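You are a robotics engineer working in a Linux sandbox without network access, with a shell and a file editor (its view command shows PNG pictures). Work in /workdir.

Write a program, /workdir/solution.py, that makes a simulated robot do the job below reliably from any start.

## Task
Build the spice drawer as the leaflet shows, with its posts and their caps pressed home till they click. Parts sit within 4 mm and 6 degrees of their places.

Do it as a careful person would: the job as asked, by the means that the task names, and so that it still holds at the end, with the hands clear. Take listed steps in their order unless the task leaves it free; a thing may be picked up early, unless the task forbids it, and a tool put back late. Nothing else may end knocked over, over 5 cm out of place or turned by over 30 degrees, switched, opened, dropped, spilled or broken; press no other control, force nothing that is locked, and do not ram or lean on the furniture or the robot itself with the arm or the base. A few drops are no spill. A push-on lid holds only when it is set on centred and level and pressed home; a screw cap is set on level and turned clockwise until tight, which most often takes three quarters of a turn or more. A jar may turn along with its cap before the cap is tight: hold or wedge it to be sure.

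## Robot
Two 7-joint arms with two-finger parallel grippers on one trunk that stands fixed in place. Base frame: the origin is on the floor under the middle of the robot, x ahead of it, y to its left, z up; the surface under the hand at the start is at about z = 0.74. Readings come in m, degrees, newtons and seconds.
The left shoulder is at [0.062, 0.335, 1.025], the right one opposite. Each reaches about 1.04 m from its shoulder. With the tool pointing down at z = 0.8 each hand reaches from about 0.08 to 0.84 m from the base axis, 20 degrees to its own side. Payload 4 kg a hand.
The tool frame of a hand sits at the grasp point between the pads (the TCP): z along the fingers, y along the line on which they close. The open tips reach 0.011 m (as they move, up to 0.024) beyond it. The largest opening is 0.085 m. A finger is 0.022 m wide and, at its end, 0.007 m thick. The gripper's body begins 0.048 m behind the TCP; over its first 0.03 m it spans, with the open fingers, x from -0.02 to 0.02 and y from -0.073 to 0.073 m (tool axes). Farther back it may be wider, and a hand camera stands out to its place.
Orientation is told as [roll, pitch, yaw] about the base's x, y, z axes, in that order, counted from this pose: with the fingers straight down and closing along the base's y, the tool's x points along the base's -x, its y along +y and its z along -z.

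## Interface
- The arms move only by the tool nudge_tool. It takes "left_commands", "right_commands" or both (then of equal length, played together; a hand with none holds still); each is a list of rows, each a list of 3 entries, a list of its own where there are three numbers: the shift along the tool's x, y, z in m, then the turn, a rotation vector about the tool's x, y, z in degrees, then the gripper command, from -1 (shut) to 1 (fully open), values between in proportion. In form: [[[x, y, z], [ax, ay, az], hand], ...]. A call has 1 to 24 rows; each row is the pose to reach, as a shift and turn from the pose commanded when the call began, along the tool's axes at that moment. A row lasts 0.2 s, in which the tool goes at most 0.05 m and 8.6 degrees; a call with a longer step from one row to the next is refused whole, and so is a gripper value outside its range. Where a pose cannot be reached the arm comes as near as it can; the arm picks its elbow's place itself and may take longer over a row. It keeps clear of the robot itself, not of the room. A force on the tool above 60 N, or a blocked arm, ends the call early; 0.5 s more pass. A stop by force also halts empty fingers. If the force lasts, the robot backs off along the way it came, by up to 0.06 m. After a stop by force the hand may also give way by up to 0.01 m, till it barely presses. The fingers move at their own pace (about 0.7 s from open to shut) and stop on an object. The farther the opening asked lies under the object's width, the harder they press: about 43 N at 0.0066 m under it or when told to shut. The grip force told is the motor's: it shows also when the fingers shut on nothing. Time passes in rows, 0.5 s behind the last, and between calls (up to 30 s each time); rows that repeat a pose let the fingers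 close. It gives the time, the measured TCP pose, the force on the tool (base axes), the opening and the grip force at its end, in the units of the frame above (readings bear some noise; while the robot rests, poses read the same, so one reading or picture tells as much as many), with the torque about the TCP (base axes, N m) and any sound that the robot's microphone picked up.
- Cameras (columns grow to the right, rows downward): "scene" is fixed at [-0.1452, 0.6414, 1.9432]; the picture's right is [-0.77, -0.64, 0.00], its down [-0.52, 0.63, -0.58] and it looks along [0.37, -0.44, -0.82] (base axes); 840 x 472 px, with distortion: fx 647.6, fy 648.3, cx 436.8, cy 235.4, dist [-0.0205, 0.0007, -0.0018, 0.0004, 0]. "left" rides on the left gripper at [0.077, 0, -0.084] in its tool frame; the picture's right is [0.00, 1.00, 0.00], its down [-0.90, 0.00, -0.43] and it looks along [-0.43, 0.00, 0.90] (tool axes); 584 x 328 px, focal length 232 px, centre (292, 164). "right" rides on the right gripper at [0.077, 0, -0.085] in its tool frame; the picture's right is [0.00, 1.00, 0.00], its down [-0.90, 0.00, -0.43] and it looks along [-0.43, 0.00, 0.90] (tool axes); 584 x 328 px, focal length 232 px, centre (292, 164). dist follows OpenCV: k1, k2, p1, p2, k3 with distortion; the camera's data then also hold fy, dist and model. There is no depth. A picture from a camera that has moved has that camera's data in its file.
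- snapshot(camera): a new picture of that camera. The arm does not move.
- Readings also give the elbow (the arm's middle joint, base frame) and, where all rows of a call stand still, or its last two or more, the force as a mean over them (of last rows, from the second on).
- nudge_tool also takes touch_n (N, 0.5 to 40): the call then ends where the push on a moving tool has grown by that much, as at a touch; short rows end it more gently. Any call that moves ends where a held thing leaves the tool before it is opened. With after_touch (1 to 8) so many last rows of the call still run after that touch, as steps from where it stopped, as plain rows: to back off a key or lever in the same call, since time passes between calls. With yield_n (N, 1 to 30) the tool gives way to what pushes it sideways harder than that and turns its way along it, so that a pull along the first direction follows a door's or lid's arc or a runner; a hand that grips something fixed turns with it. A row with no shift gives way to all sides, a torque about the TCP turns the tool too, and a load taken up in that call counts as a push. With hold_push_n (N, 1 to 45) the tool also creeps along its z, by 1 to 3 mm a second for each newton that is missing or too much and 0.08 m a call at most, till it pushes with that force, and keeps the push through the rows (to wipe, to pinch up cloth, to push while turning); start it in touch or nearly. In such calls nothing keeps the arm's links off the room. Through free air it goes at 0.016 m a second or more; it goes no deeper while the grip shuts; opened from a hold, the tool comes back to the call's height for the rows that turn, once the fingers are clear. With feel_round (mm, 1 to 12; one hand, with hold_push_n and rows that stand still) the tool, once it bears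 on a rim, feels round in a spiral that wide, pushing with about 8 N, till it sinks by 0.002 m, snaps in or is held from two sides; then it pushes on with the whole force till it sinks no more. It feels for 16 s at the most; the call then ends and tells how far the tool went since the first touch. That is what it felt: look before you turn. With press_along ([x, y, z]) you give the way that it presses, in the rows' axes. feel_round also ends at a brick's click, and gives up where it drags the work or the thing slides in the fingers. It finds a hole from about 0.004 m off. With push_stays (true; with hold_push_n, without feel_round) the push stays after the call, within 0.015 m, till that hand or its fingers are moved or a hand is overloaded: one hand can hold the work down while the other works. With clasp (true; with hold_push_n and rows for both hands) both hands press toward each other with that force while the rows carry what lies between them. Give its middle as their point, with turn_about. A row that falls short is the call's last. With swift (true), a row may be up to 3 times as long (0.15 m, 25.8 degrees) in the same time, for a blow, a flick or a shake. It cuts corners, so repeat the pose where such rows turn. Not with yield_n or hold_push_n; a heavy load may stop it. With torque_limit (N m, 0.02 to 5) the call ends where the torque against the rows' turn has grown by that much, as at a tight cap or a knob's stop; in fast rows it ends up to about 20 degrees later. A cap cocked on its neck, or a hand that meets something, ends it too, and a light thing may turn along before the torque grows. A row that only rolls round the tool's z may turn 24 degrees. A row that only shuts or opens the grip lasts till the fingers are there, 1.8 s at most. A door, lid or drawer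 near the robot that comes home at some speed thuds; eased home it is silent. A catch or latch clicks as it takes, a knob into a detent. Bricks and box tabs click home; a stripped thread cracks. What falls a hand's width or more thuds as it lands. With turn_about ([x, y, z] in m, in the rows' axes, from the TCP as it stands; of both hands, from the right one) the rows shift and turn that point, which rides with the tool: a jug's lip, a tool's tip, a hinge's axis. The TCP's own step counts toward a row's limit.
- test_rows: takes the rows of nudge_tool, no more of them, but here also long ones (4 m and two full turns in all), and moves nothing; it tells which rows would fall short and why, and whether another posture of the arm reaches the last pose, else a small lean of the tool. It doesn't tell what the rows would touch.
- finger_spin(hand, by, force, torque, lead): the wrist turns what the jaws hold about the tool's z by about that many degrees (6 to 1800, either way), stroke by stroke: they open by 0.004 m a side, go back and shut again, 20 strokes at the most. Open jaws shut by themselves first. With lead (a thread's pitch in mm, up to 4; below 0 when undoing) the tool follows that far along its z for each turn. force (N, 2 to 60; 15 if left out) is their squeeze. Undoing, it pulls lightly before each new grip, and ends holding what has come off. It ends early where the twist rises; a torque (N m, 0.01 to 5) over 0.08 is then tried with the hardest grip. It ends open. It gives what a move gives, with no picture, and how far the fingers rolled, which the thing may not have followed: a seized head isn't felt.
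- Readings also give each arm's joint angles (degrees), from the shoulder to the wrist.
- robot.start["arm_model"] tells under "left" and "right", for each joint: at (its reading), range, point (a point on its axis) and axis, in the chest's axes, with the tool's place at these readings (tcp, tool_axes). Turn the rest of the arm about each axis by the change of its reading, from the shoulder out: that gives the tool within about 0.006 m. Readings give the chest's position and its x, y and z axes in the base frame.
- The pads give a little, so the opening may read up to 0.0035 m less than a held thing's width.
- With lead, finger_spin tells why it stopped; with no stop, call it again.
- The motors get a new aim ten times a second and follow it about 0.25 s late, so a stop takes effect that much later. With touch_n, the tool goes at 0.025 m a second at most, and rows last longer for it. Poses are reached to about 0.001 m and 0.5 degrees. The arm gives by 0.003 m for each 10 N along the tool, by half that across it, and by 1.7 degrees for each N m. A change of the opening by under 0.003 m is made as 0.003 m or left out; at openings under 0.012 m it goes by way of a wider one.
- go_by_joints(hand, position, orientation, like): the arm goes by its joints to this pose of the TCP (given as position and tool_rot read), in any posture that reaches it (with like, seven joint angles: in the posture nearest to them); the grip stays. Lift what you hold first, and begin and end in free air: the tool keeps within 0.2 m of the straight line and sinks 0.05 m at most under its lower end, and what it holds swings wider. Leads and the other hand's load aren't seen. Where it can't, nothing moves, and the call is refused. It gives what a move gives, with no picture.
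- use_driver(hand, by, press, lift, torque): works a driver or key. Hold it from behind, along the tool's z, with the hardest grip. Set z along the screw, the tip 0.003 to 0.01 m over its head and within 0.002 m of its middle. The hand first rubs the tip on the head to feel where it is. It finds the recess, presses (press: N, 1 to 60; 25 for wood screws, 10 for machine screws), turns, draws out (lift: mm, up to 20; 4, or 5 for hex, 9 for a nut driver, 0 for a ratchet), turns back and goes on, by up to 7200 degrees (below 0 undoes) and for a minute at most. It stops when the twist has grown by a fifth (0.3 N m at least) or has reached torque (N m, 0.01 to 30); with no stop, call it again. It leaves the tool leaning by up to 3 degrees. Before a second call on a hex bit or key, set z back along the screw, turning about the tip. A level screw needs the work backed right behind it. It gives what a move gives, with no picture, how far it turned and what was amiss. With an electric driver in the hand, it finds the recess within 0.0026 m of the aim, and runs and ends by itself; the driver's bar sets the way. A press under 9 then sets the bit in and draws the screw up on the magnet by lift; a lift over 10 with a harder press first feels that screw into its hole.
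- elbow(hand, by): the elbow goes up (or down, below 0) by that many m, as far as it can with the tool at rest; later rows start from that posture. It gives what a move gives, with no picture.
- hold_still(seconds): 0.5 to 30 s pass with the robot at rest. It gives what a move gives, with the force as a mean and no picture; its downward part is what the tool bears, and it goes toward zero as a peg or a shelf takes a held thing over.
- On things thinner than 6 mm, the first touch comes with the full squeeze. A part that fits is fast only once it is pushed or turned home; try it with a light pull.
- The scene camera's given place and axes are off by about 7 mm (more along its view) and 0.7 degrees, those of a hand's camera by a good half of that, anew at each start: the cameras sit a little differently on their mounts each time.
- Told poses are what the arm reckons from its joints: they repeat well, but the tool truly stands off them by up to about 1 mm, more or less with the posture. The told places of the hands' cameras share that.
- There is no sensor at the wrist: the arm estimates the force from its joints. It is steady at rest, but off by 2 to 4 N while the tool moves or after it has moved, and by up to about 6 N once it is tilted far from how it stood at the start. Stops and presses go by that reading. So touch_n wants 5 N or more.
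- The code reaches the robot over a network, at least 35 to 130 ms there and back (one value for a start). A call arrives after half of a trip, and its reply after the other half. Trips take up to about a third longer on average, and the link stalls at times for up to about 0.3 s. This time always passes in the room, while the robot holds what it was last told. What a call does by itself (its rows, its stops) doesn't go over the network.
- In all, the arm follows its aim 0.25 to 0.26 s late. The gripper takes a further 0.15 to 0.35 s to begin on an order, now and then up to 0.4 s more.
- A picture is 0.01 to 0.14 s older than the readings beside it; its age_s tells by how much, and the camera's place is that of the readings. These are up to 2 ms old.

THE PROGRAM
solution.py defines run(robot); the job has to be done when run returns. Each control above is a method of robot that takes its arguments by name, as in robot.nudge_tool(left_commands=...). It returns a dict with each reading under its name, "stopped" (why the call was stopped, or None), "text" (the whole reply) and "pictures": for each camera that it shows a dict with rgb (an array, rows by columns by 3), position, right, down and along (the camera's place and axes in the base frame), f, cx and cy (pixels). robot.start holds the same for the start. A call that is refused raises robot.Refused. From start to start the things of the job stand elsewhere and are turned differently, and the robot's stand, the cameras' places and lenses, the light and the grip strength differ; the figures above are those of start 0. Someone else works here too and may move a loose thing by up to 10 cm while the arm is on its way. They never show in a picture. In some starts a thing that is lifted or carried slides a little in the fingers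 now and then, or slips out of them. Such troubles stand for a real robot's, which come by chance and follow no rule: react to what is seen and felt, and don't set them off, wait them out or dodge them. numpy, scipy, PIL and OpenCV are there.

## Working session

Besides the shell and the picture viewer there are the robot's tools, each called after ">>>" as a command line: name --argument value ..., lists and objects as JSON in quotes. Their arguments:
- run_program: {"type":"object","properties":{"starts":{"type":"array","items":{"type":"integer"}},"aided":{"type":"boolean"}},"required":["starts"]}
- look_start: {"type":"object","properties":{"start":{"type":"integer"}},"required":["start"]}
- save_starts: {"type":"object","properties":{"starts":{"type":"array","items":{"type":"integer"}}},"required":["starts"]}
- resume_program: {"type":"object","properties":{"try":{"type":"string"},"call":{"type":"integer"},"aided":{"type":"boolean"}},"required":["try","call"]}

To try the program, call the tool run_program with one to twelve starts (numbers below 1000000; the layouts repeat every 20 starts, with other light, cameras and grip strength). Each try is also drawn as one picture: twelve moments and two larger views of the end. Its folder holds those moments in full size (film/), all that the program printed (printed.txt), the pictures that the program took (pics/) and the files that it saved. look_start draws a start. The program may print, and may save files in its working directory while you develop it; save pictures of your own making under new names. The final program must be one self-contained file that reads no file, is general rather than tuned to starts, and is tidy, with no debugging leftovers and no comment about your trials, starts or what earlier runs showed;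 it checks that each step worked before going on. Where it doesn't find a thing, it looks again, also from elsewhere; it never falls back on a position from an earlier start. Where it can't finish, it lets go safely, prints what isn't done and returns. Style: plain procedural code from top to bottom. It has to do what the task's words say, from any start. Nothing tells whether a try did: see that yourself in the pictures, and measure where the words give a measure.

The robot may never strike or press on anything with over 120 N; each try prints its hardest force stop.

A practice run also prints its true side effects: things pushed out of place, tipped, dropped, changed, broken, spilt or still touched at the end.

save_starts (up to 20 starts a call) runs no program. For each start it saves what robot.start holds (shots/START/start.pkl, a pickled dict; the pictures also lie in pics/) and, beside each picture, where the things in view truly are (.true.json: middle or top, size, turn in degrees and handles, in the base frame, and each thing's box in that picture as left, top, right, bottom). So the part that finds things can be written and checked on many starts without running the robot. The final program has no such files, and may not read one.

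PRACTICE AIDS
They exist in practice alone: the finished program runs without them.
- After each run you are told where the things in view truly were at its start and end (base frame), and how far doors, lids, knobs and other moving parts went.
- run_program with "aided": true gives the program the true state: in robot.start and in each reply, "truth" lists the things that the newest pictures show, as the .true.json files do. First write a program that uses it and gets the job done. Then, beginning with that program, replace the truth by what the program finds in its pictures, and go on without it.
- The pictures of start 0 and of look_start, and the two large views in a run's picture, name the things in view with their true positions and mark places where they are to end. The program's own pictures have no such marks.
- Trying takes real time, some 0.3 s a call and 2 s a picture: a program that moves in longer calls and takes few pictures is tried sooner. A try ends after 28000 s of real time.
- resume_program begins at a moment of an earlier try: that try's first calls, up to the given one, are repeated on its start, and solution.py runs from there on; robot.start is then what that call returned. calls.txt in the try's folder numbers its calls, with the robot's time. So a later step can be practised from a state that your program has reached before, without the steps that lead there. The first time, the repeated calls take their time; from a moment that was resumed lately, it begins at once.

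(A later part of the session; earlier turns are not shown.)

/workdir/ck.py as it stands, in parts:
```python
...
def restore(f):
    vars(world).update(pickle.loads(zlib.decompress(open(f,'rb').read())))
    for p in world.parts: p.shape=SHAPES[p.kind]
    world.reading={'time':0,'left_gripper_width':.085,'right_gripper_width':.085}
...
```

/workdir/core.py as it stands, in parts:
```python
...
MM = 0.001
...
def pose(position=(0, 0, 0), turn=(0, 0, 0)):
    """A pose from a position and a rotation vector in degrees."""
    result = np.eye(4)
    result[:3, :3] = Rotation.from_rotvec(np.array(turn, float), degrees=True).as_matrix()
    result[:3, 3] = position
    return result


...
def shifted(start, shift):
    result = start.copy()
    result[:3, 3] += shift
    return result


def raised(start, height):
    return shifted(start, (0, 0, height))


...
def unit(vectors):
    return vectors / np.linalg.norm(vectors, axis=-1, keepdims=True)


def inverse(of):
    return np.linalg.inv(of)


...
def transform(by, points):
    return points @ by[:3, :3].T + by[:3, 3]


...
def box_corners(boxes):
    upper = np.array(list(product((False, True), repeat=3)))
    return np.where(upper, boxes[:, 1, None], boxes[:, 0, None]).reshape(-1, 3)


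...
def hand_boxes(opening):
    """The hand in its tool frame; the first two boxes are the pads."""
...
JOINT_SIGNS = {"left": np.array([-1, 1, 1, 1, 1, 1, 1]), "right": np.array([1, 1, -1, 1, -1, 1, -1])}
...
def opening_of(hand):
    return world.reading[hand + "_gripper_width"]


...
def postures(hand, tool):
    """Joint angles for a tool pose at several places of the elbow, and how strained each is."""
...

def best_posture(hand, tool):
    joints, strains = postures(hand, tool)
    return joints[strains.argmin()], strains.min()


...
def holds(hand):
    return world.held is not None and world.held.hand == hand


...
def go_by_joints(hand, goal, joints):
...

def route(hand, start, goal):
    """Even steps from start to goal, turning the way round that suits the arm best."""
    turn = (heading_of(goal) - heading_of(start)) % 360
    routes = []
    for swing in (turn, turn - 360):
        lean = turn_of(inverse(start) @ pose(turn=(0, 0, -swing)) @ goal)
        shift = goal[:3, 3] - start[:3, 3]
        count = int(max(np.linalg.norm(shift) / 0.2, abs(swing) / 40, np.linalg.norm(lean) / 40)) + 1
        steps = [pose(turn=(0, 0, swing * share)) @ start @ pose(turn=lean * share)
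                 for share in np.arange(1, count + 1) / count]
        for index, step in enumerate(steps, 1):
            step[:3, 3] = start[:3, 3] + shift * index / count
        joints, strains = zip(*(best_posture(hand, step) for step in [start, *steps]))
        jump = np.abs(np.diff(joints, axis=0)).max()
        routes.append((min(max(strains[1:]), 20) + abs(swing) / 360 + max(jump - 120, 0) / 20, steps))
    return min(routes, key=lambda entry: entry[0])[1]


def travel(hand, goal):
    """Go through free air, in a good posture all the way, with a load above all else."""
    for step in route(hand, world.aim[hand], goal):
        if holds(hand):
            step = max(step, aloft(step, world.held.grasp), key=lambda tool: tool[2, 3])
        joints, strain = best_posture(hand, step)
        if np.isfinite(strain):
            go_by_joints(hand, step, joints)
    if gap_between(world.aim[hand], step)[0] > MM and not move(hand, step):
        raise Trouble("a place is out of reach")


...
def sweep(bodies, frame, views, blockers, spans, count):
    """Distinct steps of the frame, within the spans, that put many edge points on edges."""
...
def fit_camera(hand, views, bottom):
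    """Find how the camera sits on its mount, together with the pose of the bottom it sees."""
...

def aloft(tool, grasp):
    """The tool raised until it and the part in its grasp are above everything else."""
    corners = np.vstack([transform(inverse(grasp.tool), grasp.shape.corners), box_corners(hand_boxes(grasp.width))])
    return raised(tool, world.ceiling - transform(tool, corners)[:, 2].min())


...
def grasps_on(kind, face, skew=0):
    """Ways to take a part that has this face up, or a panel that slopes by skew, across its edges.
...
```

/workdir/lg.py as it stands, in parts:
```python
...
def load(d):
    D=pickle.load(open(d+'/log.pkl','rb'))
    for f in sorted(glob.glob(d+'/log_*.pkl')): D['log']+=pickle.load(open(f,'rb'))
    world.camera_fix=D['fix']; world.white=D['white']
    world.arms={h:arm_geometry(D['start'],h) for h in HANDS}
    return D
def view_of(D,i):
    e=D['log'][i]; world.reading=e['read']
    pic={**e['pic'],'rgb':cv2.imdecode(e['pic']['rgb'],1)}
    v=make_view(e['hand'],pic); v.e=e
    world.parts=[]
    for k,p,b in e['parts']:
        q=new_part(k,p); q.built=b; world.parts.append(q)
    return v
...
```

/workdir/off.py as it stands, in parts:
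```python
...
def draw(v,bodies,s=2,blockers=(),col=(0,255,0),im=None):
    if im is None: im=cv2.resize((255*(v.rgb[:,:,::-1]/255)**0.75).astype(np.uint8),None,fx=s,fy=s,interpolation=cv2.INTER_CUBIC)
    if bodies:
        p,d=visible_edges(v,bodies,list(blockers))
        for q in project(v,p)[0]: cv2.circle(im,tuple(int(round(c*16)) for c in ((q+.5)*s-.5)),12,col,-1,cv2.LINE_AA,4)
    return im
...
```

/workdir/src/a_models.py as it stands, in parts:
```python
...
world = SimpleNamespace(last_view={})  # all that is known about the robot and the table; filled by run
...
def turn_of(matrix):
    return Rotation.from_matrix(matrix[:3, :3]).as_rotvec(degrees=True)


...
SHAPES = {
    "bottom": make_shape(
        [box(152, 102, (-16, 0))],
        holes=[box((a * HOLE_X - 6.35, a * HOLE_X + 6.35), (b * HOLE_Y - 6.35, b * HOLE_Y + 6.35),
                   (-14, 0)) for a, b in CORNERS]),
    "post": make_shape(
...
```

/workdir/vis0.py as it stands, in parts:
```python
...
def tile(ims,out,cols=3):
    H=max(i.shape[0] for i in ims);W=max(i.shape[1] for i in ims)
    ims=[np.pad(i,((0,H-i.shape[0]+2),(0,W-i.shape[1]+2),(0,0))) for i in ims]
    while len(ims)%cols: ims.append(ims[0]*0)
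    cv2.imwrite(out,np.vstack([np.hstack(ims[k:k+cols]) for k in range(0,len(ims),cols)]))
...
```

View /workdir/runs/026_start105/film.png

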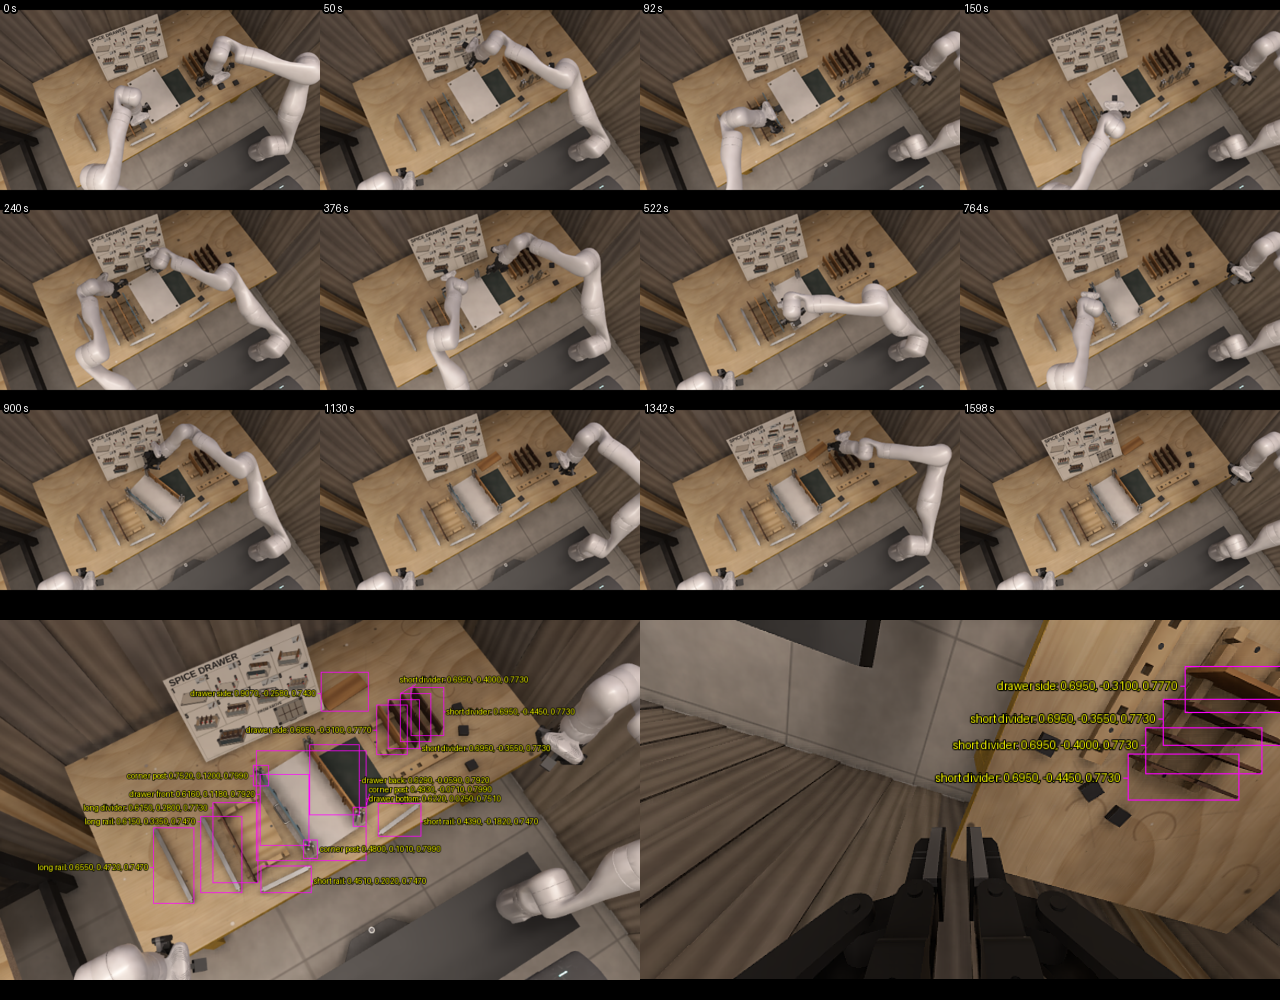

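```bash
cd /workdir && ls runs/026_start105/film; awk '$1>860 && $1<1080' runs/026_start105/debug.txt | cut -c1-170; awk '$2>880 && $2<903' runs/026_start105/replies.txt | cut -c1-220; ls runs/026_start105/*.pkl; cat ck.py
```

```text
00_0s.png
01_50s.png
02_92s.png
03_150s.png
04_240s.png
05_376s.png
06_522s.png
07_764s.png
08_900s.png
09_1130s.png
10_1342s.png
11_1598s.png
 873.8   confirm side 0.917 36 [-1.63 -0.4  -0.  ]
 875.2   confirm side 0.936 78 [-0.17 -0.33 -0.  ]
 880.0   confirm side 0.946 112 [-0.02 -0.4  -0.  ]
 885.2   gripped 6.1 [-0.15  0.05  0.31] [-0.13  0.   -0.27] [-1.7 -0.8  2.1]
 900.3 TROUBLE Trouble( the side has slipped out [ 0.76 -0.    0.92]
 936.6   drawer right 0.117 6480 [-0.18 -0.07 -0.  ] [-0.   -0.    0.09]
 936.6   drawer right 0.644 6324 [24.54 -1.11 -0.  ] [ 0.   -0.   19.14]
 936.6   candidate side 0.229 0.906 [ 0.81 -0.21  0.74] [-0. -1.  0.]
 936.6   candidate side 0.227 0.899 [ 0.81 -0.21  0.74] [-0. -1.  0.]
 936.6   candidate side 0.083 0.565 [ 0.71 -0.06  0.79] [-0.   -0.09  1.  ]
 936.6   candidate side 0.024 0.526 [ 0.89 -0.12  0.8 ] [0.03 0.52 0.85]
 936.6 NOTE found side [ 0.81 -0.21  0.74] [-0. -1.  0.] 104.816
 936.6   placed back 0.767 1132 [ 0.18 -0.76  0.  ] [-0.    0.    0.09]
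 987.4   candidate side 0.402 0.846 [ 0.81 -0.21  0.74] [ 0.01 -1.   -0.01]
 987.4   candidate side 0.401 0.843 [ 0.81 -0.21  0.74] [ 0.01 -1.   -0.01]
 987.4   candidate side 0.407 0.853 [ 0.81 -0.21  0.74] [ 0.01 -1.   -0.01]
 987.4   candidate side 0.044 0.587 [ 0.89 -0.12  0.79] [-0.03  0.65  0.76]
 987.4 NOTE found side [ 0.81 -0.21  0.74] [ 0.01 -1.   -0.01] 104.927
 987.4   confirm side 0.845 413 [-0.01 -0.35 -0.  ]
 987.4   confirm side 0.818 457 [ 0.11  0.06 -0.  ]
1028.5   drawer left 0.744 848 [-3.46 -0.78  0.  ] [-0.   -0.    0.03]
1037.8   pull [-0.3  8.2  0. ] [-0.09 -0.03 -2.39] [ 1.  -2.4  1.3] [ 0.19 -0.14  0.19]
1039.2   pull [ 0.9 15.9  0.2] [-0.07 -0.12 -4.89] [ 1.2 -1.6  0.8] [ 0.06 -0.11  0.56]
1040.6   pull [ 0.6 24.3 -0.1] [-0.07 -0.12 -7.69] [-0.3 -0.9  0.4] [-0.19 -0.13  0.79]
1042.0   pull [ 1.1 31.8  0.1] [ -0.05  -0.22 -10.89] [1.2 0.3 0.5] [-0.12 -0.09  0.82]
1043.4   pull [ 1.2 39.9  0. ] [ -0.13  -0.34 -13.78] [-0.4 -0.8  0.9] [-0.06 -0.12  0.74]
1044.8   pull [ 1.9 48.1  0.1] [ -0.14  -0.33 -16.78] [2.3 0.2 0.6] [-0.33 -0.22  0.67]
1074.9   drawer left 0.762 8242 [0.91 3.21 0.01] [-0.    0.    1.13]
1074.9   placed front 0.755 1660 [-0.67  0.15  0.  ] [-0.    0.    0.06]
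1074.9   placed back 0.783 1713 [ 0.82 -0.5   0.  ] [-0.   -0.    0.12]
1074.9 NOTE drag side right 0.497 [ 0.81 -0.21  0.74] [0.01 0.03 0.  ] [0.01 0.04 0.  ] 0.0 15.0
490 881.0 nudge right [0.6837, -0.2658, 0.8452] [-3.5, -1.7, 3.0] [0.07, 0.29, 0.09] 0.0224 0.1 [ -22   52  -48  112  125   41 -113] 
491 882.6 nudge right [0.6837, -0.2665, 0.8261] [-0.4, -1.4, 2.1] [0.08, 0.52, 0.09] 0.0224 0.1 [ -22   55  -48  112  129   43 -115] 
492 883.8 nudge right [0.6835, -0.2661, 0.8181] [-1.9, -0.5, 1.7] [-0.12, 0.31, 0.06] 0.0224 0.1 [ -22   56  -48  112  130   44 -116] 
493 885.2 nudge right [0.6836, -0.2661, 0.8176] [-1.7, -0.8, 2.1] [-0.01, 0.28, -0.2] 0.0061 42.4 [ -22   56  -48  112  131   44 -116] 
494 887.2 nudge right [0.6833, -0.2664, 0.9442] [-1.2, -0.1, 0.7] [-0.05, 0.46, -0.16] 0.0061 42.0 [-23  37 -48 108 102  32 -95] 
495 890.6 go_by right [0.7061, -0.1751, 0.9432] [-1.6, -0.1, 1.2] [-0.25, 0.34, -0.15] 0.0061 42.2 [-31  51 -64  98  85  25 -45] 
496 897.9 go_by right [0.7312, -0.0919, 0.9447] [-0.6, -7.0, 1.2] [-0.94, -0.08, -0.52] 0.0061 42.7 [ -9  47 -27  76 -25  34  72] 
497 900.3 go_by right [0.7571, -0.0137, 0.9601] [-2.0, 0.5, 4.2] [-0.63, 0.04, -0.21] 0.0 32.2 [  2  59 -22  42 -22  63  77] stopped (right hand): the held thing left the tool; the commanded pose is now the measured one
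498 901.5 nudge right [0.757, -0.0135, 0.9606] [-2.1, -0.1, 4.1] [-0.52, -0.05, -0.2] 0.0101 0.1 [  2  60 -22  42 -22  63  77] 
runs/026_start105/ck_0089.pkl
runs/026_start105/ck_0170.pkl
runs/026_start105/ck_0212.pkl
runs/026_start105/ck_0256.pkl
runs/026_start105/ck_0299.pkl
runs/026_start105/ck_0361.pkl
runs/026_start105/ck_0386.pkl
runs/026_start105/ck_0422.pkl
runs/026_start105/ck_0477.pkl
runs/026_start105/ck_0572.pkl
runs/026_start105/ck_0607.pkl
runs/026_start105/ck_0637.pkl
runs/026_start105/ck_0665.pkl
runs/026_start105/ck_0693.pkl
runs/026_start105/ck_0722.pkl
runs/026_start105/ck_0751.pkl
runs/026_start105/log.pkl
runs/026_start105/log_00.pkl
runs/026_start105/log_01.pkl
runs/026_start105/log_02.pkl
# offline planning from a checkpoint
from lg import *
import zlib
def restore(f):
    vars(world).update(pickle.loads(zlib.decompress(open(f,'rb').read())))
    for p in world.parts: p.shape=SHAPES[p.kind]
    world.reading={'time':0,'left_gripper_width':.085,'right_gripper_width':.085}
def tell(plan):
    if not plan: return print('NONE')
    print(plan.hand,'cost %.1f face %d w %.0f open %.0f tilt %.0f roll %.2f'%(plan.cost,plan.grasp.face,plan.grasp.width*1e3,plan.opening*1e3,tilt_of(plan.source),plan.source[2,1]),plan.grasp.tool[:3,3]*1e3,'lean',plan.lean,'HAND' if plan.taker else '')
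if __name__=='__main__':
  for f in sys.argv[1:]:
    restore(f); kind,place=open_places()[0]
    for part in filter(is_astray,loose()):
        t=time.time(); o=pick_options(part); print(part.kind,middle_of(part),part.place[2,:3],'low %.4f'%transform(part.place,part.shape.corners)[:,2].min(),len(o),len(with_room(o,room_at_source,obstacles(all_but(part)))),end=' ')
        if part.kind==kind: tell(plan_delivery(part,world.parts[0].place@place))
        print('%.1fs'%(time.time()-t))
```

```bash
cd /workdir && cat lg.py | head -30 && cat > t40.py <<'EOF'
from ck import *
import re,glob
restore('runs/026_start105/ck_0477.pkl')
def tools_at(hand,joints):
    shoulder,(upper,fore,palm)=world.arms[hand]
    j=joints*JOINT_SIGNS[hand]
    a=Rotation.from_euler('ZYZ',j[:,:3],degrees=True); b=a*Rotation.from_euler('Y',j[:,3:4],degrees=True); c=b*Rotation.from_euler('ZYZ',j[:,4:],degrees=True)
    T=np.tile(np.eye(4),(len(j),1,1)); T[:,:3,:3]=c.as_matrix()@np.diag([-1,-1,1])
    T[:,:3,3]=shoulder+a.apply([0,0,upper])+b.apply([0,0,fore])+c.apply([0,0,palm]); return T
def parse(d):
    out=[]
    for l in open(d+'/replies.txt'):
        m=re.match(r'(\d+) ([\d.]+) (\w+) (left|right) \[(.*?)\] \[(.*?)\] \[(.*?)\] ([\d.-]+) ([\d.-]+) \[(.*?)\](.*)',l)
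        if m: out.append(dict(n=int(m[1]),t=float(m[2]),call=m[3],h=m[4],p=np.array(eval(m[5])),f=np.array(eval(m[6])),w=float(m[8]),ff=float(m[9]),j=np.array(m[10].split(),float),x=m[11].strip()))
    return out
if __name__=='__main__':
  print(world.arms)
  for d in sorted(glob.glob('runs/026_*')):
    last={}; dips=[]
    for r in parse(d):
        p=last.get(r['h']); last[r['h']]=r
        if p is None or r['call']!='go_by': continue
        T=tools_at(r['h'],np.linspace(p['j'],r['j'],21))
        low=T[:,2,3]-0.08*np.abs(T[:,2,0])*0
        dip=min(low[0],low[-1])-low.min(); 
        side=np.linalg.norm(T[:,:3,3]-np.linspace(T[0,:3,3],T[-1,:3,3],21),axis=1).max()
        held=p['ff']>20 and p['w']>0.002
        if held and (dip>0.012 or r['x']): print(d[-3:],r['n'],r['t'],'dip %.0f side %.0f z %.3f %.3f'%(dip*1e3,side*1e3,p['p'][2],r['p'][2]),np.int32(r['j']-p['j']),r['f'],r['x'][22:50])
        dips.append(dip)
    print(d,len(dips),np.percentile(dips,[50,90,99,100])*1e3)
EOF
export OMP_NUM_THREADS=1; python3 t40.py
```

```text
import pickle,glob,time,sys
from core import *
from off import draw,tile,tpose,layout_truth
np.set_printoptions(precision=2,suppress=True,linewidth=170)
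def load(d):
    D=pickle.load(open(d+'/log.pkl','rb'))
    for f in sorted(glob.glob(d+'/log_*.pkl')): D['log']+=pickle.load(open(f,'rb'))
    world.camera_fix=D['fix']; world.white=D['white']
    world.arms={h:arm_geometry(D['start'],h) for h in HANDS}
    return D
def view_of(D,i):
    e=D['log'][i]; world.reading=e['read']
    pic={**e['pic'],'rgb':cv2.imdecode(e['pic']['rgb'],1)}
    v=make_view(e['hand'],pic); v.e=e
    world.parts=[]
    for k,p,b in e['parts']:
        q=new_part(k,p); q.built=b; world.parts.append(q)
    return v
def overlay(v,s=3,held=True):
    b=[(p.shape,p.place) for p in world.parts if p.built]
    h=v.e['held']; hb=[]
    if h and h[1]==v.hand: hb=[(SHAPES[h[0]],v.tool@inverse(h[2]))]
    im=draw(v,b,s,[(p,sh.boxes) for sh,p in hb])
    if hb: im=draw(v,hb,s,(),(0,0,255),im)
    return im
def at(D,t):
    return int(np.argmin([abs(e['read']['time']-t) for e in D['log']]))
def pair(D,t):
    ii=[i for i,e in enumerate(D['log']) if abs(e['read']['time']-t)<0.06]
    return pair_at(D,ii[0])
{'left': (array([0.06, 0.33, 1.02]), array([0.42, 0.31, 0.31])), 'right': (array([ 0.06, -0.33,  1.02]), array([0.42, 0.31, 0.31]))}
runs/026_start100 382 [ 0.    0.68 12.98 17.94]
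runs/026_start101 351 [ 0.    0.   10.46 43.47]
102 597 988.9 dip 0 side 3 z 0.921 0.921 [ 10  -1  -4   3   5  -1 -14] [-0.6  3.5 -0.9] the held thing left the tool
runs/026_start102 415 [ 0.    0.6  30.15 65.56]
runs/026_start103 341 [ 0.    0.01 13.47 21.92]
104 791 1240.4 dip 0 side 0 z 0.898 0.897 [ 1  4  2 -9 -2  6 26] [-0.1 -1.4  0.8] the held thing left the tool
runs/026_start104 386 [ 0.    0.04 12.   15.19]
105 496 897.9 dip 58 side 74 z 0.943 0.945 [  22   -4   37  -22 -110    9  117] [-0.6 -7.   1.2] 
105 497 900.3 dip 0 side 10 z 0.945 0.960 [ 11  12   5 -34   3  29   5] [-2.   0.5  4.2] the held thing left the tool
runs/026_start105 338 [ 0.    5.34 72.34 85.7 ]
106 450 773.7 dip 27 side 37 z 0.930 0.930 [ 25   1  31 -23 -63  17  78] [-1.3 -2.1 -0.2] 
runs/026_start106 414 [ 0.    0.39 20.22 88.93]
runs/026_start107 419 [ 0.    0.   15.99 39.47]
runs/026_start108 385 [ 0.    0.   12.37 17.59]
runs/026_start109 448 [ 0.    0.08 64.41 98.63]
runs/026_start110 364 [ 0.    0.   12.53 29.95]
111 428 800.6 dip 30 side 39 z 0.938 0.938 [ 21   1  34 -25 -74   4  90] [-0.1 -2.2 -2.3] 
111 734 1226.3 dip 0 side 0 z 0.898 0.896 [ 0  0  0 -1 -1 -1  4] [-1.3 -0.6 -0.4] he held thing left the tool;
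111 769 1306.0 dip 28 side 62 z 0.898 0.897 [ 33  18  30 -61 -47  43  56] [-1.  -2.9 -2.4] 
runs/026_start111 493 [ 0.    0.53 21.23 81.47]
```

```bash
cd /workdir
python3 - <<'EOF'
def sub(f,a,b):
    s=open(f).read(); assert s.count(a)==1,(f,a,s.count(a)); open(f,'w').write(s.replace(a,b))
sub('src/b_arm.py','''def best_posture(hand, tool):''','''def tools_at(hand, joints):
    """The tool's poses for rows of joint angles."""
    shoulder, lengths = world.arms[hand]
    tools, frames = np.tile(pose(shoulder), (len(joints), 1, 1)), Rotation.identity()
    for axes, angles, length in zip(("ZYZ", "Y", "ZYZ"), np.hsplit(joints * JOINT_SIGNS[hand], [3, 4]), lengths):
        frames = frames * Rotation.from_euler(axes, angles, degrees=True)
        tools[:, :3, 3] += frames.apply([0, 0, length])
    tools[:, :3, :3] = frames.as_matrix() @ np.diag([-1, -1, 1])
    return tools


def best_posture(hand, tool):''')
sub('src/b_arm.py','''def route(hand, start, goal):''','''def glide(hand, goal, joints, splits=3):
    """Go by the joints; where the hand or its load would sag or swing out, by way of a better midpoint."""
    way = np.linspace(world.reading[hand + "_joint angles"], joints, 9)
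    tools = tools_at(hand, way)
    corners = corners_with(world.held.grasp) if holds(hand) else box_corners(hand_boxes(opening_of(hand)))
    lows = np.array([transform(tool, corners)[:, 2].min() for tool in tools])
    swing = ((tools[0] + tools[-1]) / 2 - tools[4])[:3, 3] * [1, 1, 0]
    if splits and (lows.min() < min(lows[0], lows[-1], world.ceiling) - 4 * MM or np.linalg.norm(swing) > 0.03):
        for share in (1, 0.5, 0):
            middle = raised(shifted(tools[4], share * swing), max((lows[0] + lows[-1]) / 2 + 0.01 - lows[4], 0))
            choices, strains = postures(hand, middle)
            changes = np.abs(choices - way[4]).max(1) + strains
            if changes.min() < 45:
                glide(hand, middle, choices[changes.argmin()], splits - 1)
                return glide(hand, goal, joints, splits - 1)
    go_by_joints(hand, goal, joints)


def route(hand, start, goal):''')
sub('src/b_arm.py','''            go_by_joints(hand, step, joints)
    if gap''','''            glide(hand, step, joints)
    if gap''')
sub('src/e_planning.py','''def aloft(tool, grasp):
    """The tool raised until it and the part in its grasp are above everything else."""
    corners = np.vstack([transform(inverse(grasp.tool), grasp.shape.corners), box_corners(hand_boxes(grasp.width))])
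    return raised(tool, world.ceiling - transform(tool, corners)[:, 2].min())
''','''def corners_with(grasp):
    """The corners of the hand and of the part in its grasp, in the tool's frame."""
    return np.vstack([transform(inverse(grasp.tool), grasp.shape.corners), box_corners(hand_boxes(grasp.width))])


def aloft(tool, grasp):
    """The tool raised until it and the part in its grasp are above everything else."""
    return raised(tool, world.ceiling - transform(tool, corners_with(grasp))[:, 2].min())
''')
EOF
python3 build.py dbg.py && python3 lint.py && cat > t41.py <<'EOF'
import core
from t40 import parse,restore
from core import *
import glob
np.set_printoptions(precision=0,suppress=True,linewidth=170)
restore('runs/026_start105/ck_0477.pkl')
calls=[]
def fake(hand,goal,joints):
    calls.append((np.array(world.reading[hand+'_joint angles']),joints)); world.reading[hand+'_joint angles']=joints; world.aim[hand]=goal
core.go_by_joints=fake
def stats(h,segs,corners):
    T=np.concatenate([tools_at(h,np.linspace(a,b,15)) for a,b in segs]); lows=np.array([transform(t,corners)[:,2].min() for t in T])
    d=unit(T[-1,:2,3]-T[0,:2,3]+1e-9); off=T[:,:2,3]-T[0,:2,3]
    return (min(lows[0],lows[-1],.87)-lows.min())*1e3, np.abs(off[:,0]*d[1]-off[:,1]*d[0]).max()*1e3
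tot=extra=0; res=[]
for d in sorted(glob.glob('runs/026_*')):
    last={}
    for r in parse(d):
        h=r['h']; p=last.get(h); last[h]=r
        if p is None or r['call']!='go_by': continue
        held=p['ff']>20 and p['w']>0.002
        g=[g for g in grasps_on('side',0) if g.cost<0.2][2]
        world.held=SimpleNamespace(hand=h,grasp=g) if held and p['w']<0.01 else None
        world.reading[h+'_joint angles']=p['j']; calls.clear()
        glide(h,tools_at(h,r['j'][None])[0],r['j']); tot+=1; extra+=len(calls)-1
        c=corners_with(g) if world.held else box_corners(hand_boxes(.085))
        a=stats(h,[(p['j'],r['j'])],c); b=stats(h,calls,c); res.append(a+b)
        if a[0]>12 or b[0]>5: print(d[-3:],r['n'],held,np.array(a),'->',np.array(b),len(calls),p['p'][2])
print(tot,extra,np.max(res,axis=0))
EOF
python3 t41.py
```

```text
undefined set()
unused {'run'}
102 543 False [23. 83.] -> [-29.   9.] 3 0.933
102 618 False [ 16. 103.] -> [-32.   9.] 4 0.9377
105 167 False [55. 82.] -> [-3. 10.] 3 0.929
105 358 False [57. 87.] -> [-14.  14.] 3 0.9287
105 474 False [53. 82.] -> [-7. 10.] 3 0.9282
105 496 True [62. 24.] -> [ 2. 12.] 4 0.9432
105 569 False [51. 79.] -> [-10.   8.] 3 0.9286
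105 639 False [19. 93.] -> [-23.  14.] 3 0.9279
105 667 False [18. 58.] -> [-18.  28.] 2 0.9283
106 434 False [ 42. 142.] -> [-36.  20.] 5 0.9293
106 450 True [28.  5.] -> [0. 4.] 3 0.9304
106 488 False [ 40. 144.] -> [-38.  20.] 5 0.9286
106 1095 False [ 41. 142.] -> [-34.  20.] 5 0.929
109 353 False [ 46. 126.] -> [-39.  16.] 5 0.932
109 443 False [ 50. 131.] -> [-37.  16.] 5 0.9323
109 485 False [ 45. 147.] -> [-35.  21.] 5 0.9324
109 633 False [ 60. 164.] -> [-30.  13.] 6 0.9327
109 1196 False [ 46. 127.] -> [-40.  16.] 5 0.933
111 428 True [30.  5.] -> [1. 6.] 3 0.9379
111 754 False [ 41. 133.] -> [-32.  14.] 5 0.9271
111 769 True [21. 41.] -> [-5. 12.] 2 0.8979
4736 151 [ 62. 164.   4.  29.]
```

```bash
cd /workdir && head -12 runs/026_start106/debug.txt | cut -c1-200; for d in runs/026_*; do grep -E "^ *[0-9.]+ (left|right) " $d/debug.txt | awk '{printf "%s ",$3}'; done; echo; awk '$1>500 && $1<600' runs/026_start108/debug.txt | cut -c1-130 | head -70
```

```text
  11.6 bottom 1.071 [0.68 0.06 0.76] 77.627
  77.9 right 0.602 [0.68 0.06 0.76] 76.914 [-0.48  0.33  5.81]
  77.9 TROUBLE Trouble( the pictures of the drawer's bottom do not agree [ 0.33 -0.5   1.08]
  85.1 bottom 1.107 [0.68 0.06 0.76] 76.394
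 151.0 right 0.613 [0.68 0.06 0.76] 76.866 [-0.01  0.07  6.05]
 151.0 TROUBLE Trouble( the pictures of the drawer's bottom do not agree [ 0.33 -0.5   1.08]
 158.4 bottom 1.113 [0.68 0.06 0.76] 76.394
 224.8 right 0.623 [0.68 0.06 0.76] 76.894 [-0.41  0.26  5.9 ]
 232.1 bottom 0.948 [0.67 0.06 0.76] 76.394
 299.7 left 0.991 [0.68 0.06 0.76] 76.972 [-1.59  2.44  1.65]
 299.7 post 0.97 0.576 772 [ 0.56 -0.29  0.76] 88.024
 299.7 post 0.895 0.486 1127 [ 0.56 -0.23  0.76] 90.486
0.991 0.945 0.92 0.998 0.941 0.989 0.995 0.809 0.914 0.913 0.731 0.989 0.602 0.613 0.623 0.991 0.972 0.972 0.895 0.909 0.784 0.991 0.971 0.906 0.968 0.992 
 500.3   drawer left 0.713 404 [ 0.23  0.02 -0.  ] [ 0.   0.  -0.1]
 500.3   drawer right 0.647 484 [-0.12 -0.17  0.81] [-0.07 -0.01  0.1 ]
 500.3   hold 0.823 248 [ 0.84 -0.34 -0.27] [0.32 0.17 0.  ]
 500.3   hold 0.83 305 [-0.15  0.47 -0.26] [0.24 0.03 0.05]
 502.0   drawer left 0.679 343 [-0.2  -0.12 -0.  ] [ 0.    0.   -0.03]
 502.0   drawer right 0.645 482 [ 0.1  -0.01  0.68] [-0.08 -0.01  0.14]
 502.0   hold 0.863 249 [-0.32 -0.17 -0.17] [0.13 0.03 0.02]
 502.0   hold 0.846 306 [-0.11  0.26 -0.18] [0.05 0.02 0.04]
 503.3   line
 504.4   sunk 0.175 [-0.6 -0.1  1. ] [-0.02 -0.08  0.26]
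 504.4   drawer left 0.73 259 [ 0.15  0.04 -0.  ] [ 0.    0.   -0.01]
 504.4   drawer right 0.651 479 [-0.07 -0.05  0.74] [-0.07 -0.01  0.15]
 504.4   hold 0.833 251 [ 0.1   0.04 -0.02] [-0.03 -0.14  0.02]
 504.4   hold 0.843 306 [ 0.01  0.11 -0.06] [-0.07 -0.04  0.02]
 504.4   level 85.5 0.175 0.84
 511.8   sunk 1.754 [-1.6 -0.9  4.1] [ 0.13 -0.1   0.25]
 511.8   drawer left 0.733 75 [-0.18 -0.07 -0.  ] [-0.    0.   -0.04]
 511.8   drawer right 0.662 400 [-0.02 -0.1   0.73] [-0.06 -0.02  0.22]
 511.8   hold 0.76 221 [ 0.02 -0.2   0.25] [ 0.05  0.07 -0.06]
 511.8   hold 0.772 276 [-0.03  0.02 -0.18] [-0.01  0.02 -0.07]
 511.8   level 0.0 1.754 1.357
 515.0   drawer left 0.714 763 [0.08 0.06 0.  ] [0.   0.   0.05]
 515.0   drawer right 0.695 673 [-0.09 -0.14  0.46] [-0.07 -0.01  0.16]
 515.0   placed front 0.753 401 [-0.8   0.53  0.08] [-0.   -0.   -0.05]
 565.2   drawer right 0.72 6674 [0.08 0.22 0.  ] [0.   0.   0.11]
 565.2   placed front 0.693 1618 [-0.89  0.42  0.  ] [-0.    0.   -0.08]
 565.2 BUILD back left 0.51 [0.51 0.28] to [ 0.62 -0.  ] heading -0.007 tilt 15.0 [-30.13   0.    60.27] 0.022 
 583.2   confirm back 0.656 189 [-0.14  0.01 -0.  ]
 584.6   confirm back 0.702 325 [-0.16  0.15 -0.  ]
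 589.1   confirm back 0.712 431 [ 0.03 -0.18  0.  ]
 595.0   gripped 6.0 [-0.22  0.12  0.01] [ 0.17 -0.1   0.11] [-1.5  2.2  1.4]
```

```bash
cd /workdir && awk '$1>595 && $1<680' runs/026_start108/debug.txt | cut -c1-130 | grep -v "drawer" | head -48; cat show.py; cat > t42.py <<'EOF'
from lg import *
D=load('runs/026_start106')
vs=[view_of(D,i) for i in range(30,45)]
bottom=D['log'][62]['parts'][0][1]
world.parts=[]
b,share=fit_camera('right',vs,bottom); print(share,b[:3,3],world.camera_fix['right'][:3,3]*1e3,turn_of(world.camera_fix['right']))
ims=[draw(v,[(SHAPES['bottom'],b)],1) for v in vs[:6]]
cv2.imwrite('o.png',np.vstack([np.hstack(ims[:2]),np.hstack(ims[2:4]),np.hstack(ims[4:6])]))
EOF
python3 t42.py
```

```text
 603.8   watch 1.065 [ 0.44 -0.17  0.97]
 608.7   hold 0.795 263 [ 0.09 -0.15 -0.02] [ 0.17 -0.08  0.  ]
 608.7   hold 0.812 304 [-0.03  0.26 -0.16] [0.21 0.06 0.06]
 610.4   hold 0.825 263 [ 0.01 -0.28 -0.04] [ 0.1  -0.01 -0.01]
 610.4   hold 0.81 305 [-0.11 -0.04  0.  ] [0.1  0.04 0.  ]
 611.8   line
 613.1   sunk 0.517 [ 0.2 -0.1  1.5] [ 0.04 -0.27  0.21]
 613.1   hold 0.767 262 [-0.07  0.16  0.7 ] [-0.   -0.14 -0.03]
 613.1   hold 0.78 304 [-0.02  0.26 -0.2 ] [0.07 0.06 0.04]
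 613.1   level 85.5 0.517 0.5
 617.0   sunk 48.915 [-4.3  1.6 -1.6] [-0.24  0.14  0.2 ]
 620.9   sunk 3.815 [-6.8  0.   7. ] [ 0.25 -0.1   0.44]
 620.9   hold 0.698 225 [-0.25  0.91 -2.75] [-0.14  1.81 -0.33]
 620.9   hold 0.765 268 [-0.14 -0.44  0.25] [-0.18  0.06 -0.34]
 620.9   level 0.0 3.815 10.49
 623.6   hold 0.805 267 [-0.22 -0.22  1.02] [0.12 0.3  0.12]
 623.6   hold 0.808 313 [ 0.03  0.16 -0.09] [0.07 0.07 0.13]
 625.1   hold 0.833 270 [-0.25 -0.02  0.05] [ 0.04 -0.08  0.06]
 625.1   hold 0.85 313 [ 0.05  0.17 -0.11] [0.02 0.03 0.06]
 626.4   hold 0.822 270 [ 0.1  -0.11 -0.28] [0.03 0.01 0.02]
 626.4   hold 0.837 313 [-0.01  0.01 -0.02] [-0.01  0.03  0.03]
 627.7   hold 0.811 270 [ 0.09 -0.02  0.13] [ 0.   -0.04 -0.01]
 627.7   hold 0.824 313 [-0.01  0.03 -0.04] [-0.02  0.02  0.02]
 629.0   line
 630.6   sunk 6.287 [0.  1.6 2.8] [-0.16 -0.07  0.19]
 631.8   sunk 6.287 [-1.3  1.4  9.6] [0.31 0.04 0.1 ]
 631.8   hold 0.79 271 [ 0.12 -0.35 -0.08] [ 0.03 -0.22  0.09]
 631.8   hold 0.792 312 [ 0.   -0.16  0.08] [-0.08 -0.01  0.01]
 631.8   level 85.5 6.287 10.986
 633.8   hold 0.792 269 [ 0.15 -0.05 -0.09] [ 0.02 -0.01 -0.03]
 633.8   hold 0.807 311 [ 0.09  0.26 -0.17] [0.02 0.04 0.05]
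 635.0   hold 0.799 268 [-0.07 -0.05  0.11] [ 0.01 -0.01 -0.03]
 635.0   hold 0.81 311 [ 0.04  0.09 -0.07] [-0.01  0.02  0.02]
 636.3   hold 0.802 268 [-0.   -0.07  0.  ] [ 0.   -0.01 -0.01]
 636.3   hold 0.82 311 [ 0.02  0.05 -0.04] [-0.01  0.02  0.02]
 637.6   hold 0.799 268 [-0.01 -0.06  0.01] [ 0.   -0.02 -0.02]
 637.6   hold 0.833 311 [ 0.02  0.05 -0.04] [-0.02  0.02  0.02]
 639.0   line
 640.6   sunk 6.471 [0.6 0.8 0.7] [-0.25  0.13  0.06]
 642.1   sunk 6.471 [0.3 0.8 1.4] [0.03 0.16 0.11]
 642.1   hold 0.794 267 [ 0.03 -0.15  0.27] [ 0.02 -0.2   0.01]
 642.1   hold 0.813 310 [ 0.01  0.03 -0.03] [-0.01  0.01  0.02]
 642.1   level 85.5 6.471 10.308
 644.1   hold 0.813 267 [-0.28 -0.01  0.  ] [ 0.   -0.04 -0.04]
 644.1   hold 0.823 311 [ 0.07  0.02 -0.01] [-0.04 -0.03 -0.02]
 645.4   hold 0.801 267 [-0.16  0.04 -0.05] [ 0.    0.03 -0.05]
 645.4   hold 0.81 311 [ 0.13  0.3  -0.18] [0.02 0.02 0.04]
 646.6   hold 0.801 267 [ 0.02 -0.17  0.04] [ 0.03  0.   -0.04]
# show.py RUN time [time..]: views near these times with known parts drawn
from lg import *
D=load(sys.argv[1]); ims=[]
for t in sys.argv[2:]:
    i=int(t[1:]) if t[0]=='#' else at(D,float(t)); v=view_of(D,i)
    im=draw(v,[(p.shape,p.place) for p in world.parts if not p.built],2,blockers_but())
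    im=cv2.resize(im,None,fx=.75,fy=.75,interpolation=cv2.INTER_AREA); cv2.putText(im,'#%d %.1f %s'%(i,v.e['read']['time'],v.hand),(3,14),0,0.5,(0,255,255),1); ims.append(im)
ims+=[ims[0]*0]*(len(ims)%2)
cv2.imwrite('o.png',np.vstack([np.hstack(ims[i:i+2]) for i in range(0,len(ims),2)]))
0.6274038461538461 [0.68 0.06 0.76] [-0.41  0.27  5.9 ] [ 0.83 -0.39  0.5 ]
```

View /workdir/o.png

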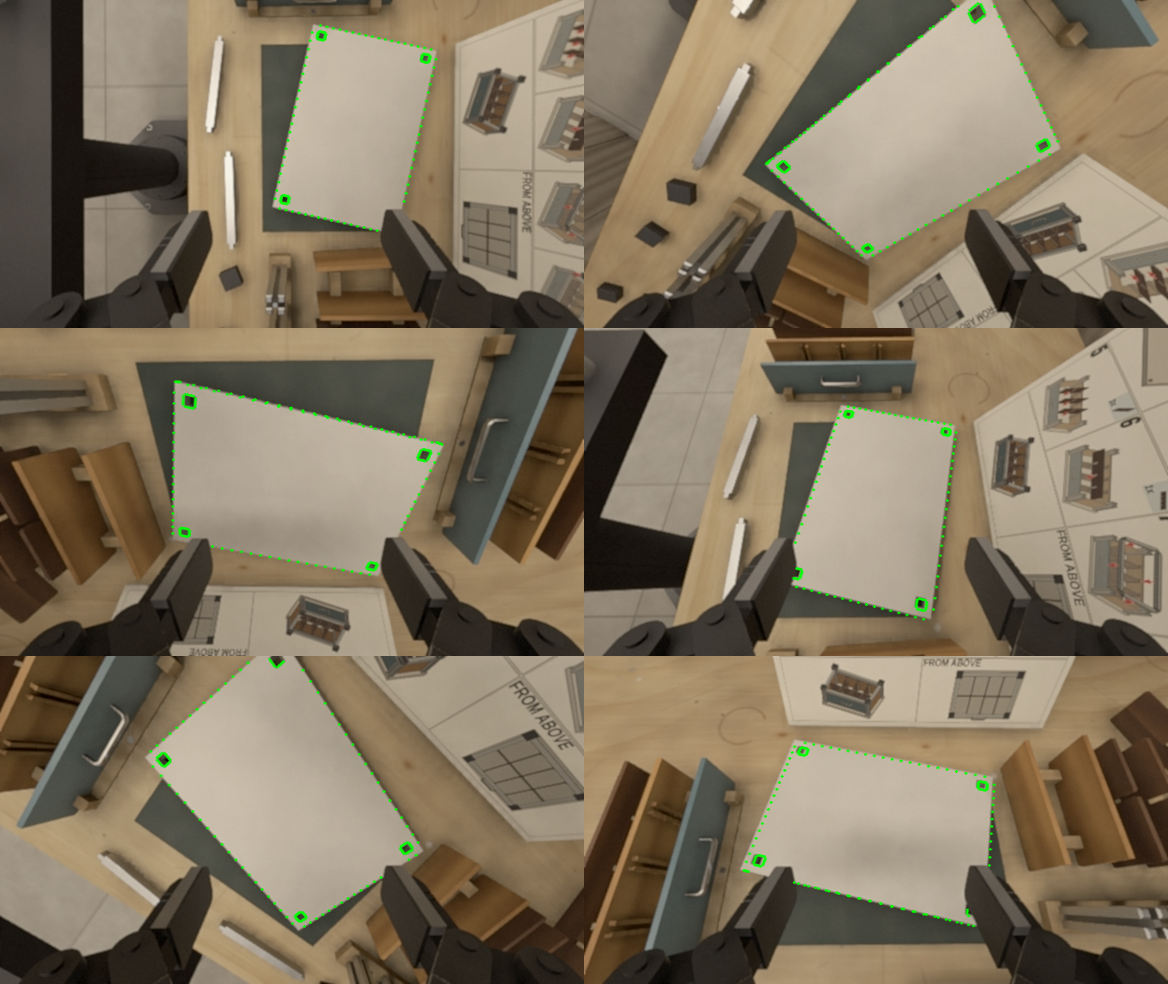

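```bash
cd /workdir && cat > t43.py <<'EOF'
from lg import *
import copy
for run,idx,h in (('106',range(30,45),'right'),('105',range(0,15),'right'),('109',range(0,15),'right'),('103',range(15,30),'left'),('100',range(0,15),'right')):
    D=load('runs/026_start'+run)
    vs=[view_of(D,i) for i in idx]; assert all(v.hand==h for v in vs)
    bottom=D['log'][idx[-1]+35]['parts'][0][1]
    tr=[t for t in D['log'][idx[0]]['truth'] if 'bottom' in t['name']][0]
    world.parts=[]; f0=vs[0].focal; print(run,f0,{k:v for k,v in D['log'][idx[0]]['pic'].items() if k not in('rgb','position','right','down','along')})
    for k in (0.97,0.98,0.99,1,1.01,1.02,1.03):
        for v in vs: v.focal=f0*k
        world.camera_fix[h]=np.eye(4)
        b,share=fit_camera(h,vs[:7],bottom); b,share=fit_camera(h,vs,b)
        print('  ',k,'%.2f'%share,b[:3,3]*1e3,world.camera_fix[h][:3,3]*1e3,turn_of(world.camera_fix[h]))
EOF
python3 t43.py
```

```text
106 232.0 {'f': 232.0, 'cx': 292.0, 'cy': 164.0, 'age_s': 0.015}
   0.97 0.09 [648.89  65.81 759.  ] [ 5.75 -2.78 12.8 ] [ 0.14 -1.31  0.42]
   0.98 0.08 [646.83  65.34 759.  ] [ 0.36 -1.81 10.05] [ 0.13 -0.45  0.16]
   0.99 0.15 [645.12  63.92 759.  ] [4.28 1.7  6.18] [ 0.27 -0.69 -0.24]
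   1 0.13 [641.15  62.74 759.  ] [4.1  2.61 2.16] [ 0.1  -0.48 -0.01]
   1.01 0.14 [640.59  64.64 759.  ] [2.17 3.48 0.07] [ 0.49 -0.38  0.25]
   1.02 0.15 [640.31  64.74 759.  ] [ 1.92  4.57 -2.95] [ 0.67 -0.4   0.25]
   1.03 0.14 [642.51  67.71 759.  ] [-0.31  5.86 -3.88] [ 1.4  -0.4   0.45]
105 232.0 {'f': 232.0, 'cx': 292.0, 'cy': 164.0, 'age_s': 0.042}
   0.97 0.21 [636.38  15.04 759.  ] [ 1.45  0.1  15.68] [-0.2   0.17  0.68]
   0.98 0.20 [627.59  15.23 759.  ] [ 1.16  0.1  12.11] [-0.09  0.21  0.74]
   0.99 0.22 [624.48  15.22 759.  ] [ 1.66 -0.29  9.05] [-0.14  0.12  0.74]
   1 0.24 [624.34  15.24 759.  ] [ 2.05 -0.08  6.21] [-0.11  0.04  0.74]
   1.01 0.25 [624.14  15.26 759.  ] [2.42 0.2  3.4 ] [-0.06 -0.03  0.73]
   1.02 0.25 [624.    15.26 759.  ] [2.73 0.53 0.54] [-0.   -0.08  0.72]
   1.03 0.23 [623.91  15.26 759.  ] [ 2.96  1.01 -2.39] [ 0.08 -0.13  0.71]
109 232.0 {'f': 232.0, 'cx': 292.0, 'cy': 164.0, 'age_s': 0.025}
   0.97 0.64 [634.86  -1.03 759.  ] [-0.77 -1.3  12.45] [-0.01 -0.29  0.28]
   0.98 0.71 [634.8   -0.96 759.  ] [-0.45 -0.91  9.34] [ 0.04 -0.35  0.29]
   0.99 0.76 [634.75  -0.93 759.  ] [-0.18 -0.5   6.29] [ 0.1  -0.4   0.29]
   1 0.78 [634.69  -0.91 759.  ] [ 0.17 -0.13  3.34] [ 0.15 -0.47  0.28]
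   1.01 0.74 [634.63  -0.89 759.  ] [0.54 0.18 0.39] [ 0.19 -0.53  0.27]
   1.02 0.69 [634.56  -0.86 759.  ] [ 0.96  0.6  -2.57] [ 0.26 -0.6   0.27]
   1.03 0.63 [634.5   -0.84 759.  ] [ 1.43  0.93 -5.61] [ 0.31 -0.67  0.27]
103 232.0 {'f': 232.0, 'cx': 292.0, 'cy': 164.0, 'age_s': 0.113}
   0.97 0.65 [526.82  99.72 759.  ] [-1.78 -0.02 16.6 ] [ 0.2  -0.22  0.45]
   0.98 0.72 [526.82  99.7  759.  ] [-2.24  0.2  13.67] [ 0.22 -0.14  0.43]
   0.99 0.80 [526.8   99.65 759.  ] [-2.66  0.37 10.77] [ 0.23 -0.06  0.42]
   1 0.81 [526.72  99.6  759.  ] [-3.03  0.44  7.84] [0.23 0.02 0.42]
   1.01 0.78 [526.66  99.58 759.  ] [-3.43  0.7   4.97] [0.27 0.09 0.42]
   1.02 0.73 [526.61  99.53 759.  ] [-3.89  0.95  2.11] [0.3  0.18 0.43]
   1.03 0.66 [526.55  99.48 759.  ] [-4.31  1.28 -0.83] [0.36 0.25 0.43]
100 232.0 {'f': 232.0, 'cx': 292.0, 'cy': 164.0, 'age_s': 0.02}
   0.97 0.84 [485.71  -0.06 759.  ] [ 0.27 -1.86 17.76] [-0.3   0.4   0.21]
   0.98 0.90 [485.54   0.11 759.  ] [ 0.13 -1.98 14.39] [-0.3   0.39  0.18]
   0.99 0.98 [485.48   0.24 759.  ] [ 0.41 -1.93 11.28] [-0.28  0.33  0.17]
   1 0.99 [485.46   0.31 759.  ] [ 0.77 -1.67  8.34] [-0.23  0.26  0.18]
   1.01 0.97 [485.43   0.31 759.  ] [ 1.11 -1.31  5.44] [-0.18  0.19  0.18]
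   1.02 0.92 [485.41   0.29 759.  ] [ 1.51 -0.97  2.52] [-0.14  0.12  0.19]
   1.03 0.85 [485.39   0.29 759.  ] [ 1.92 -0.64 -0.44] [-0.1   0.05  0.2 ]
```

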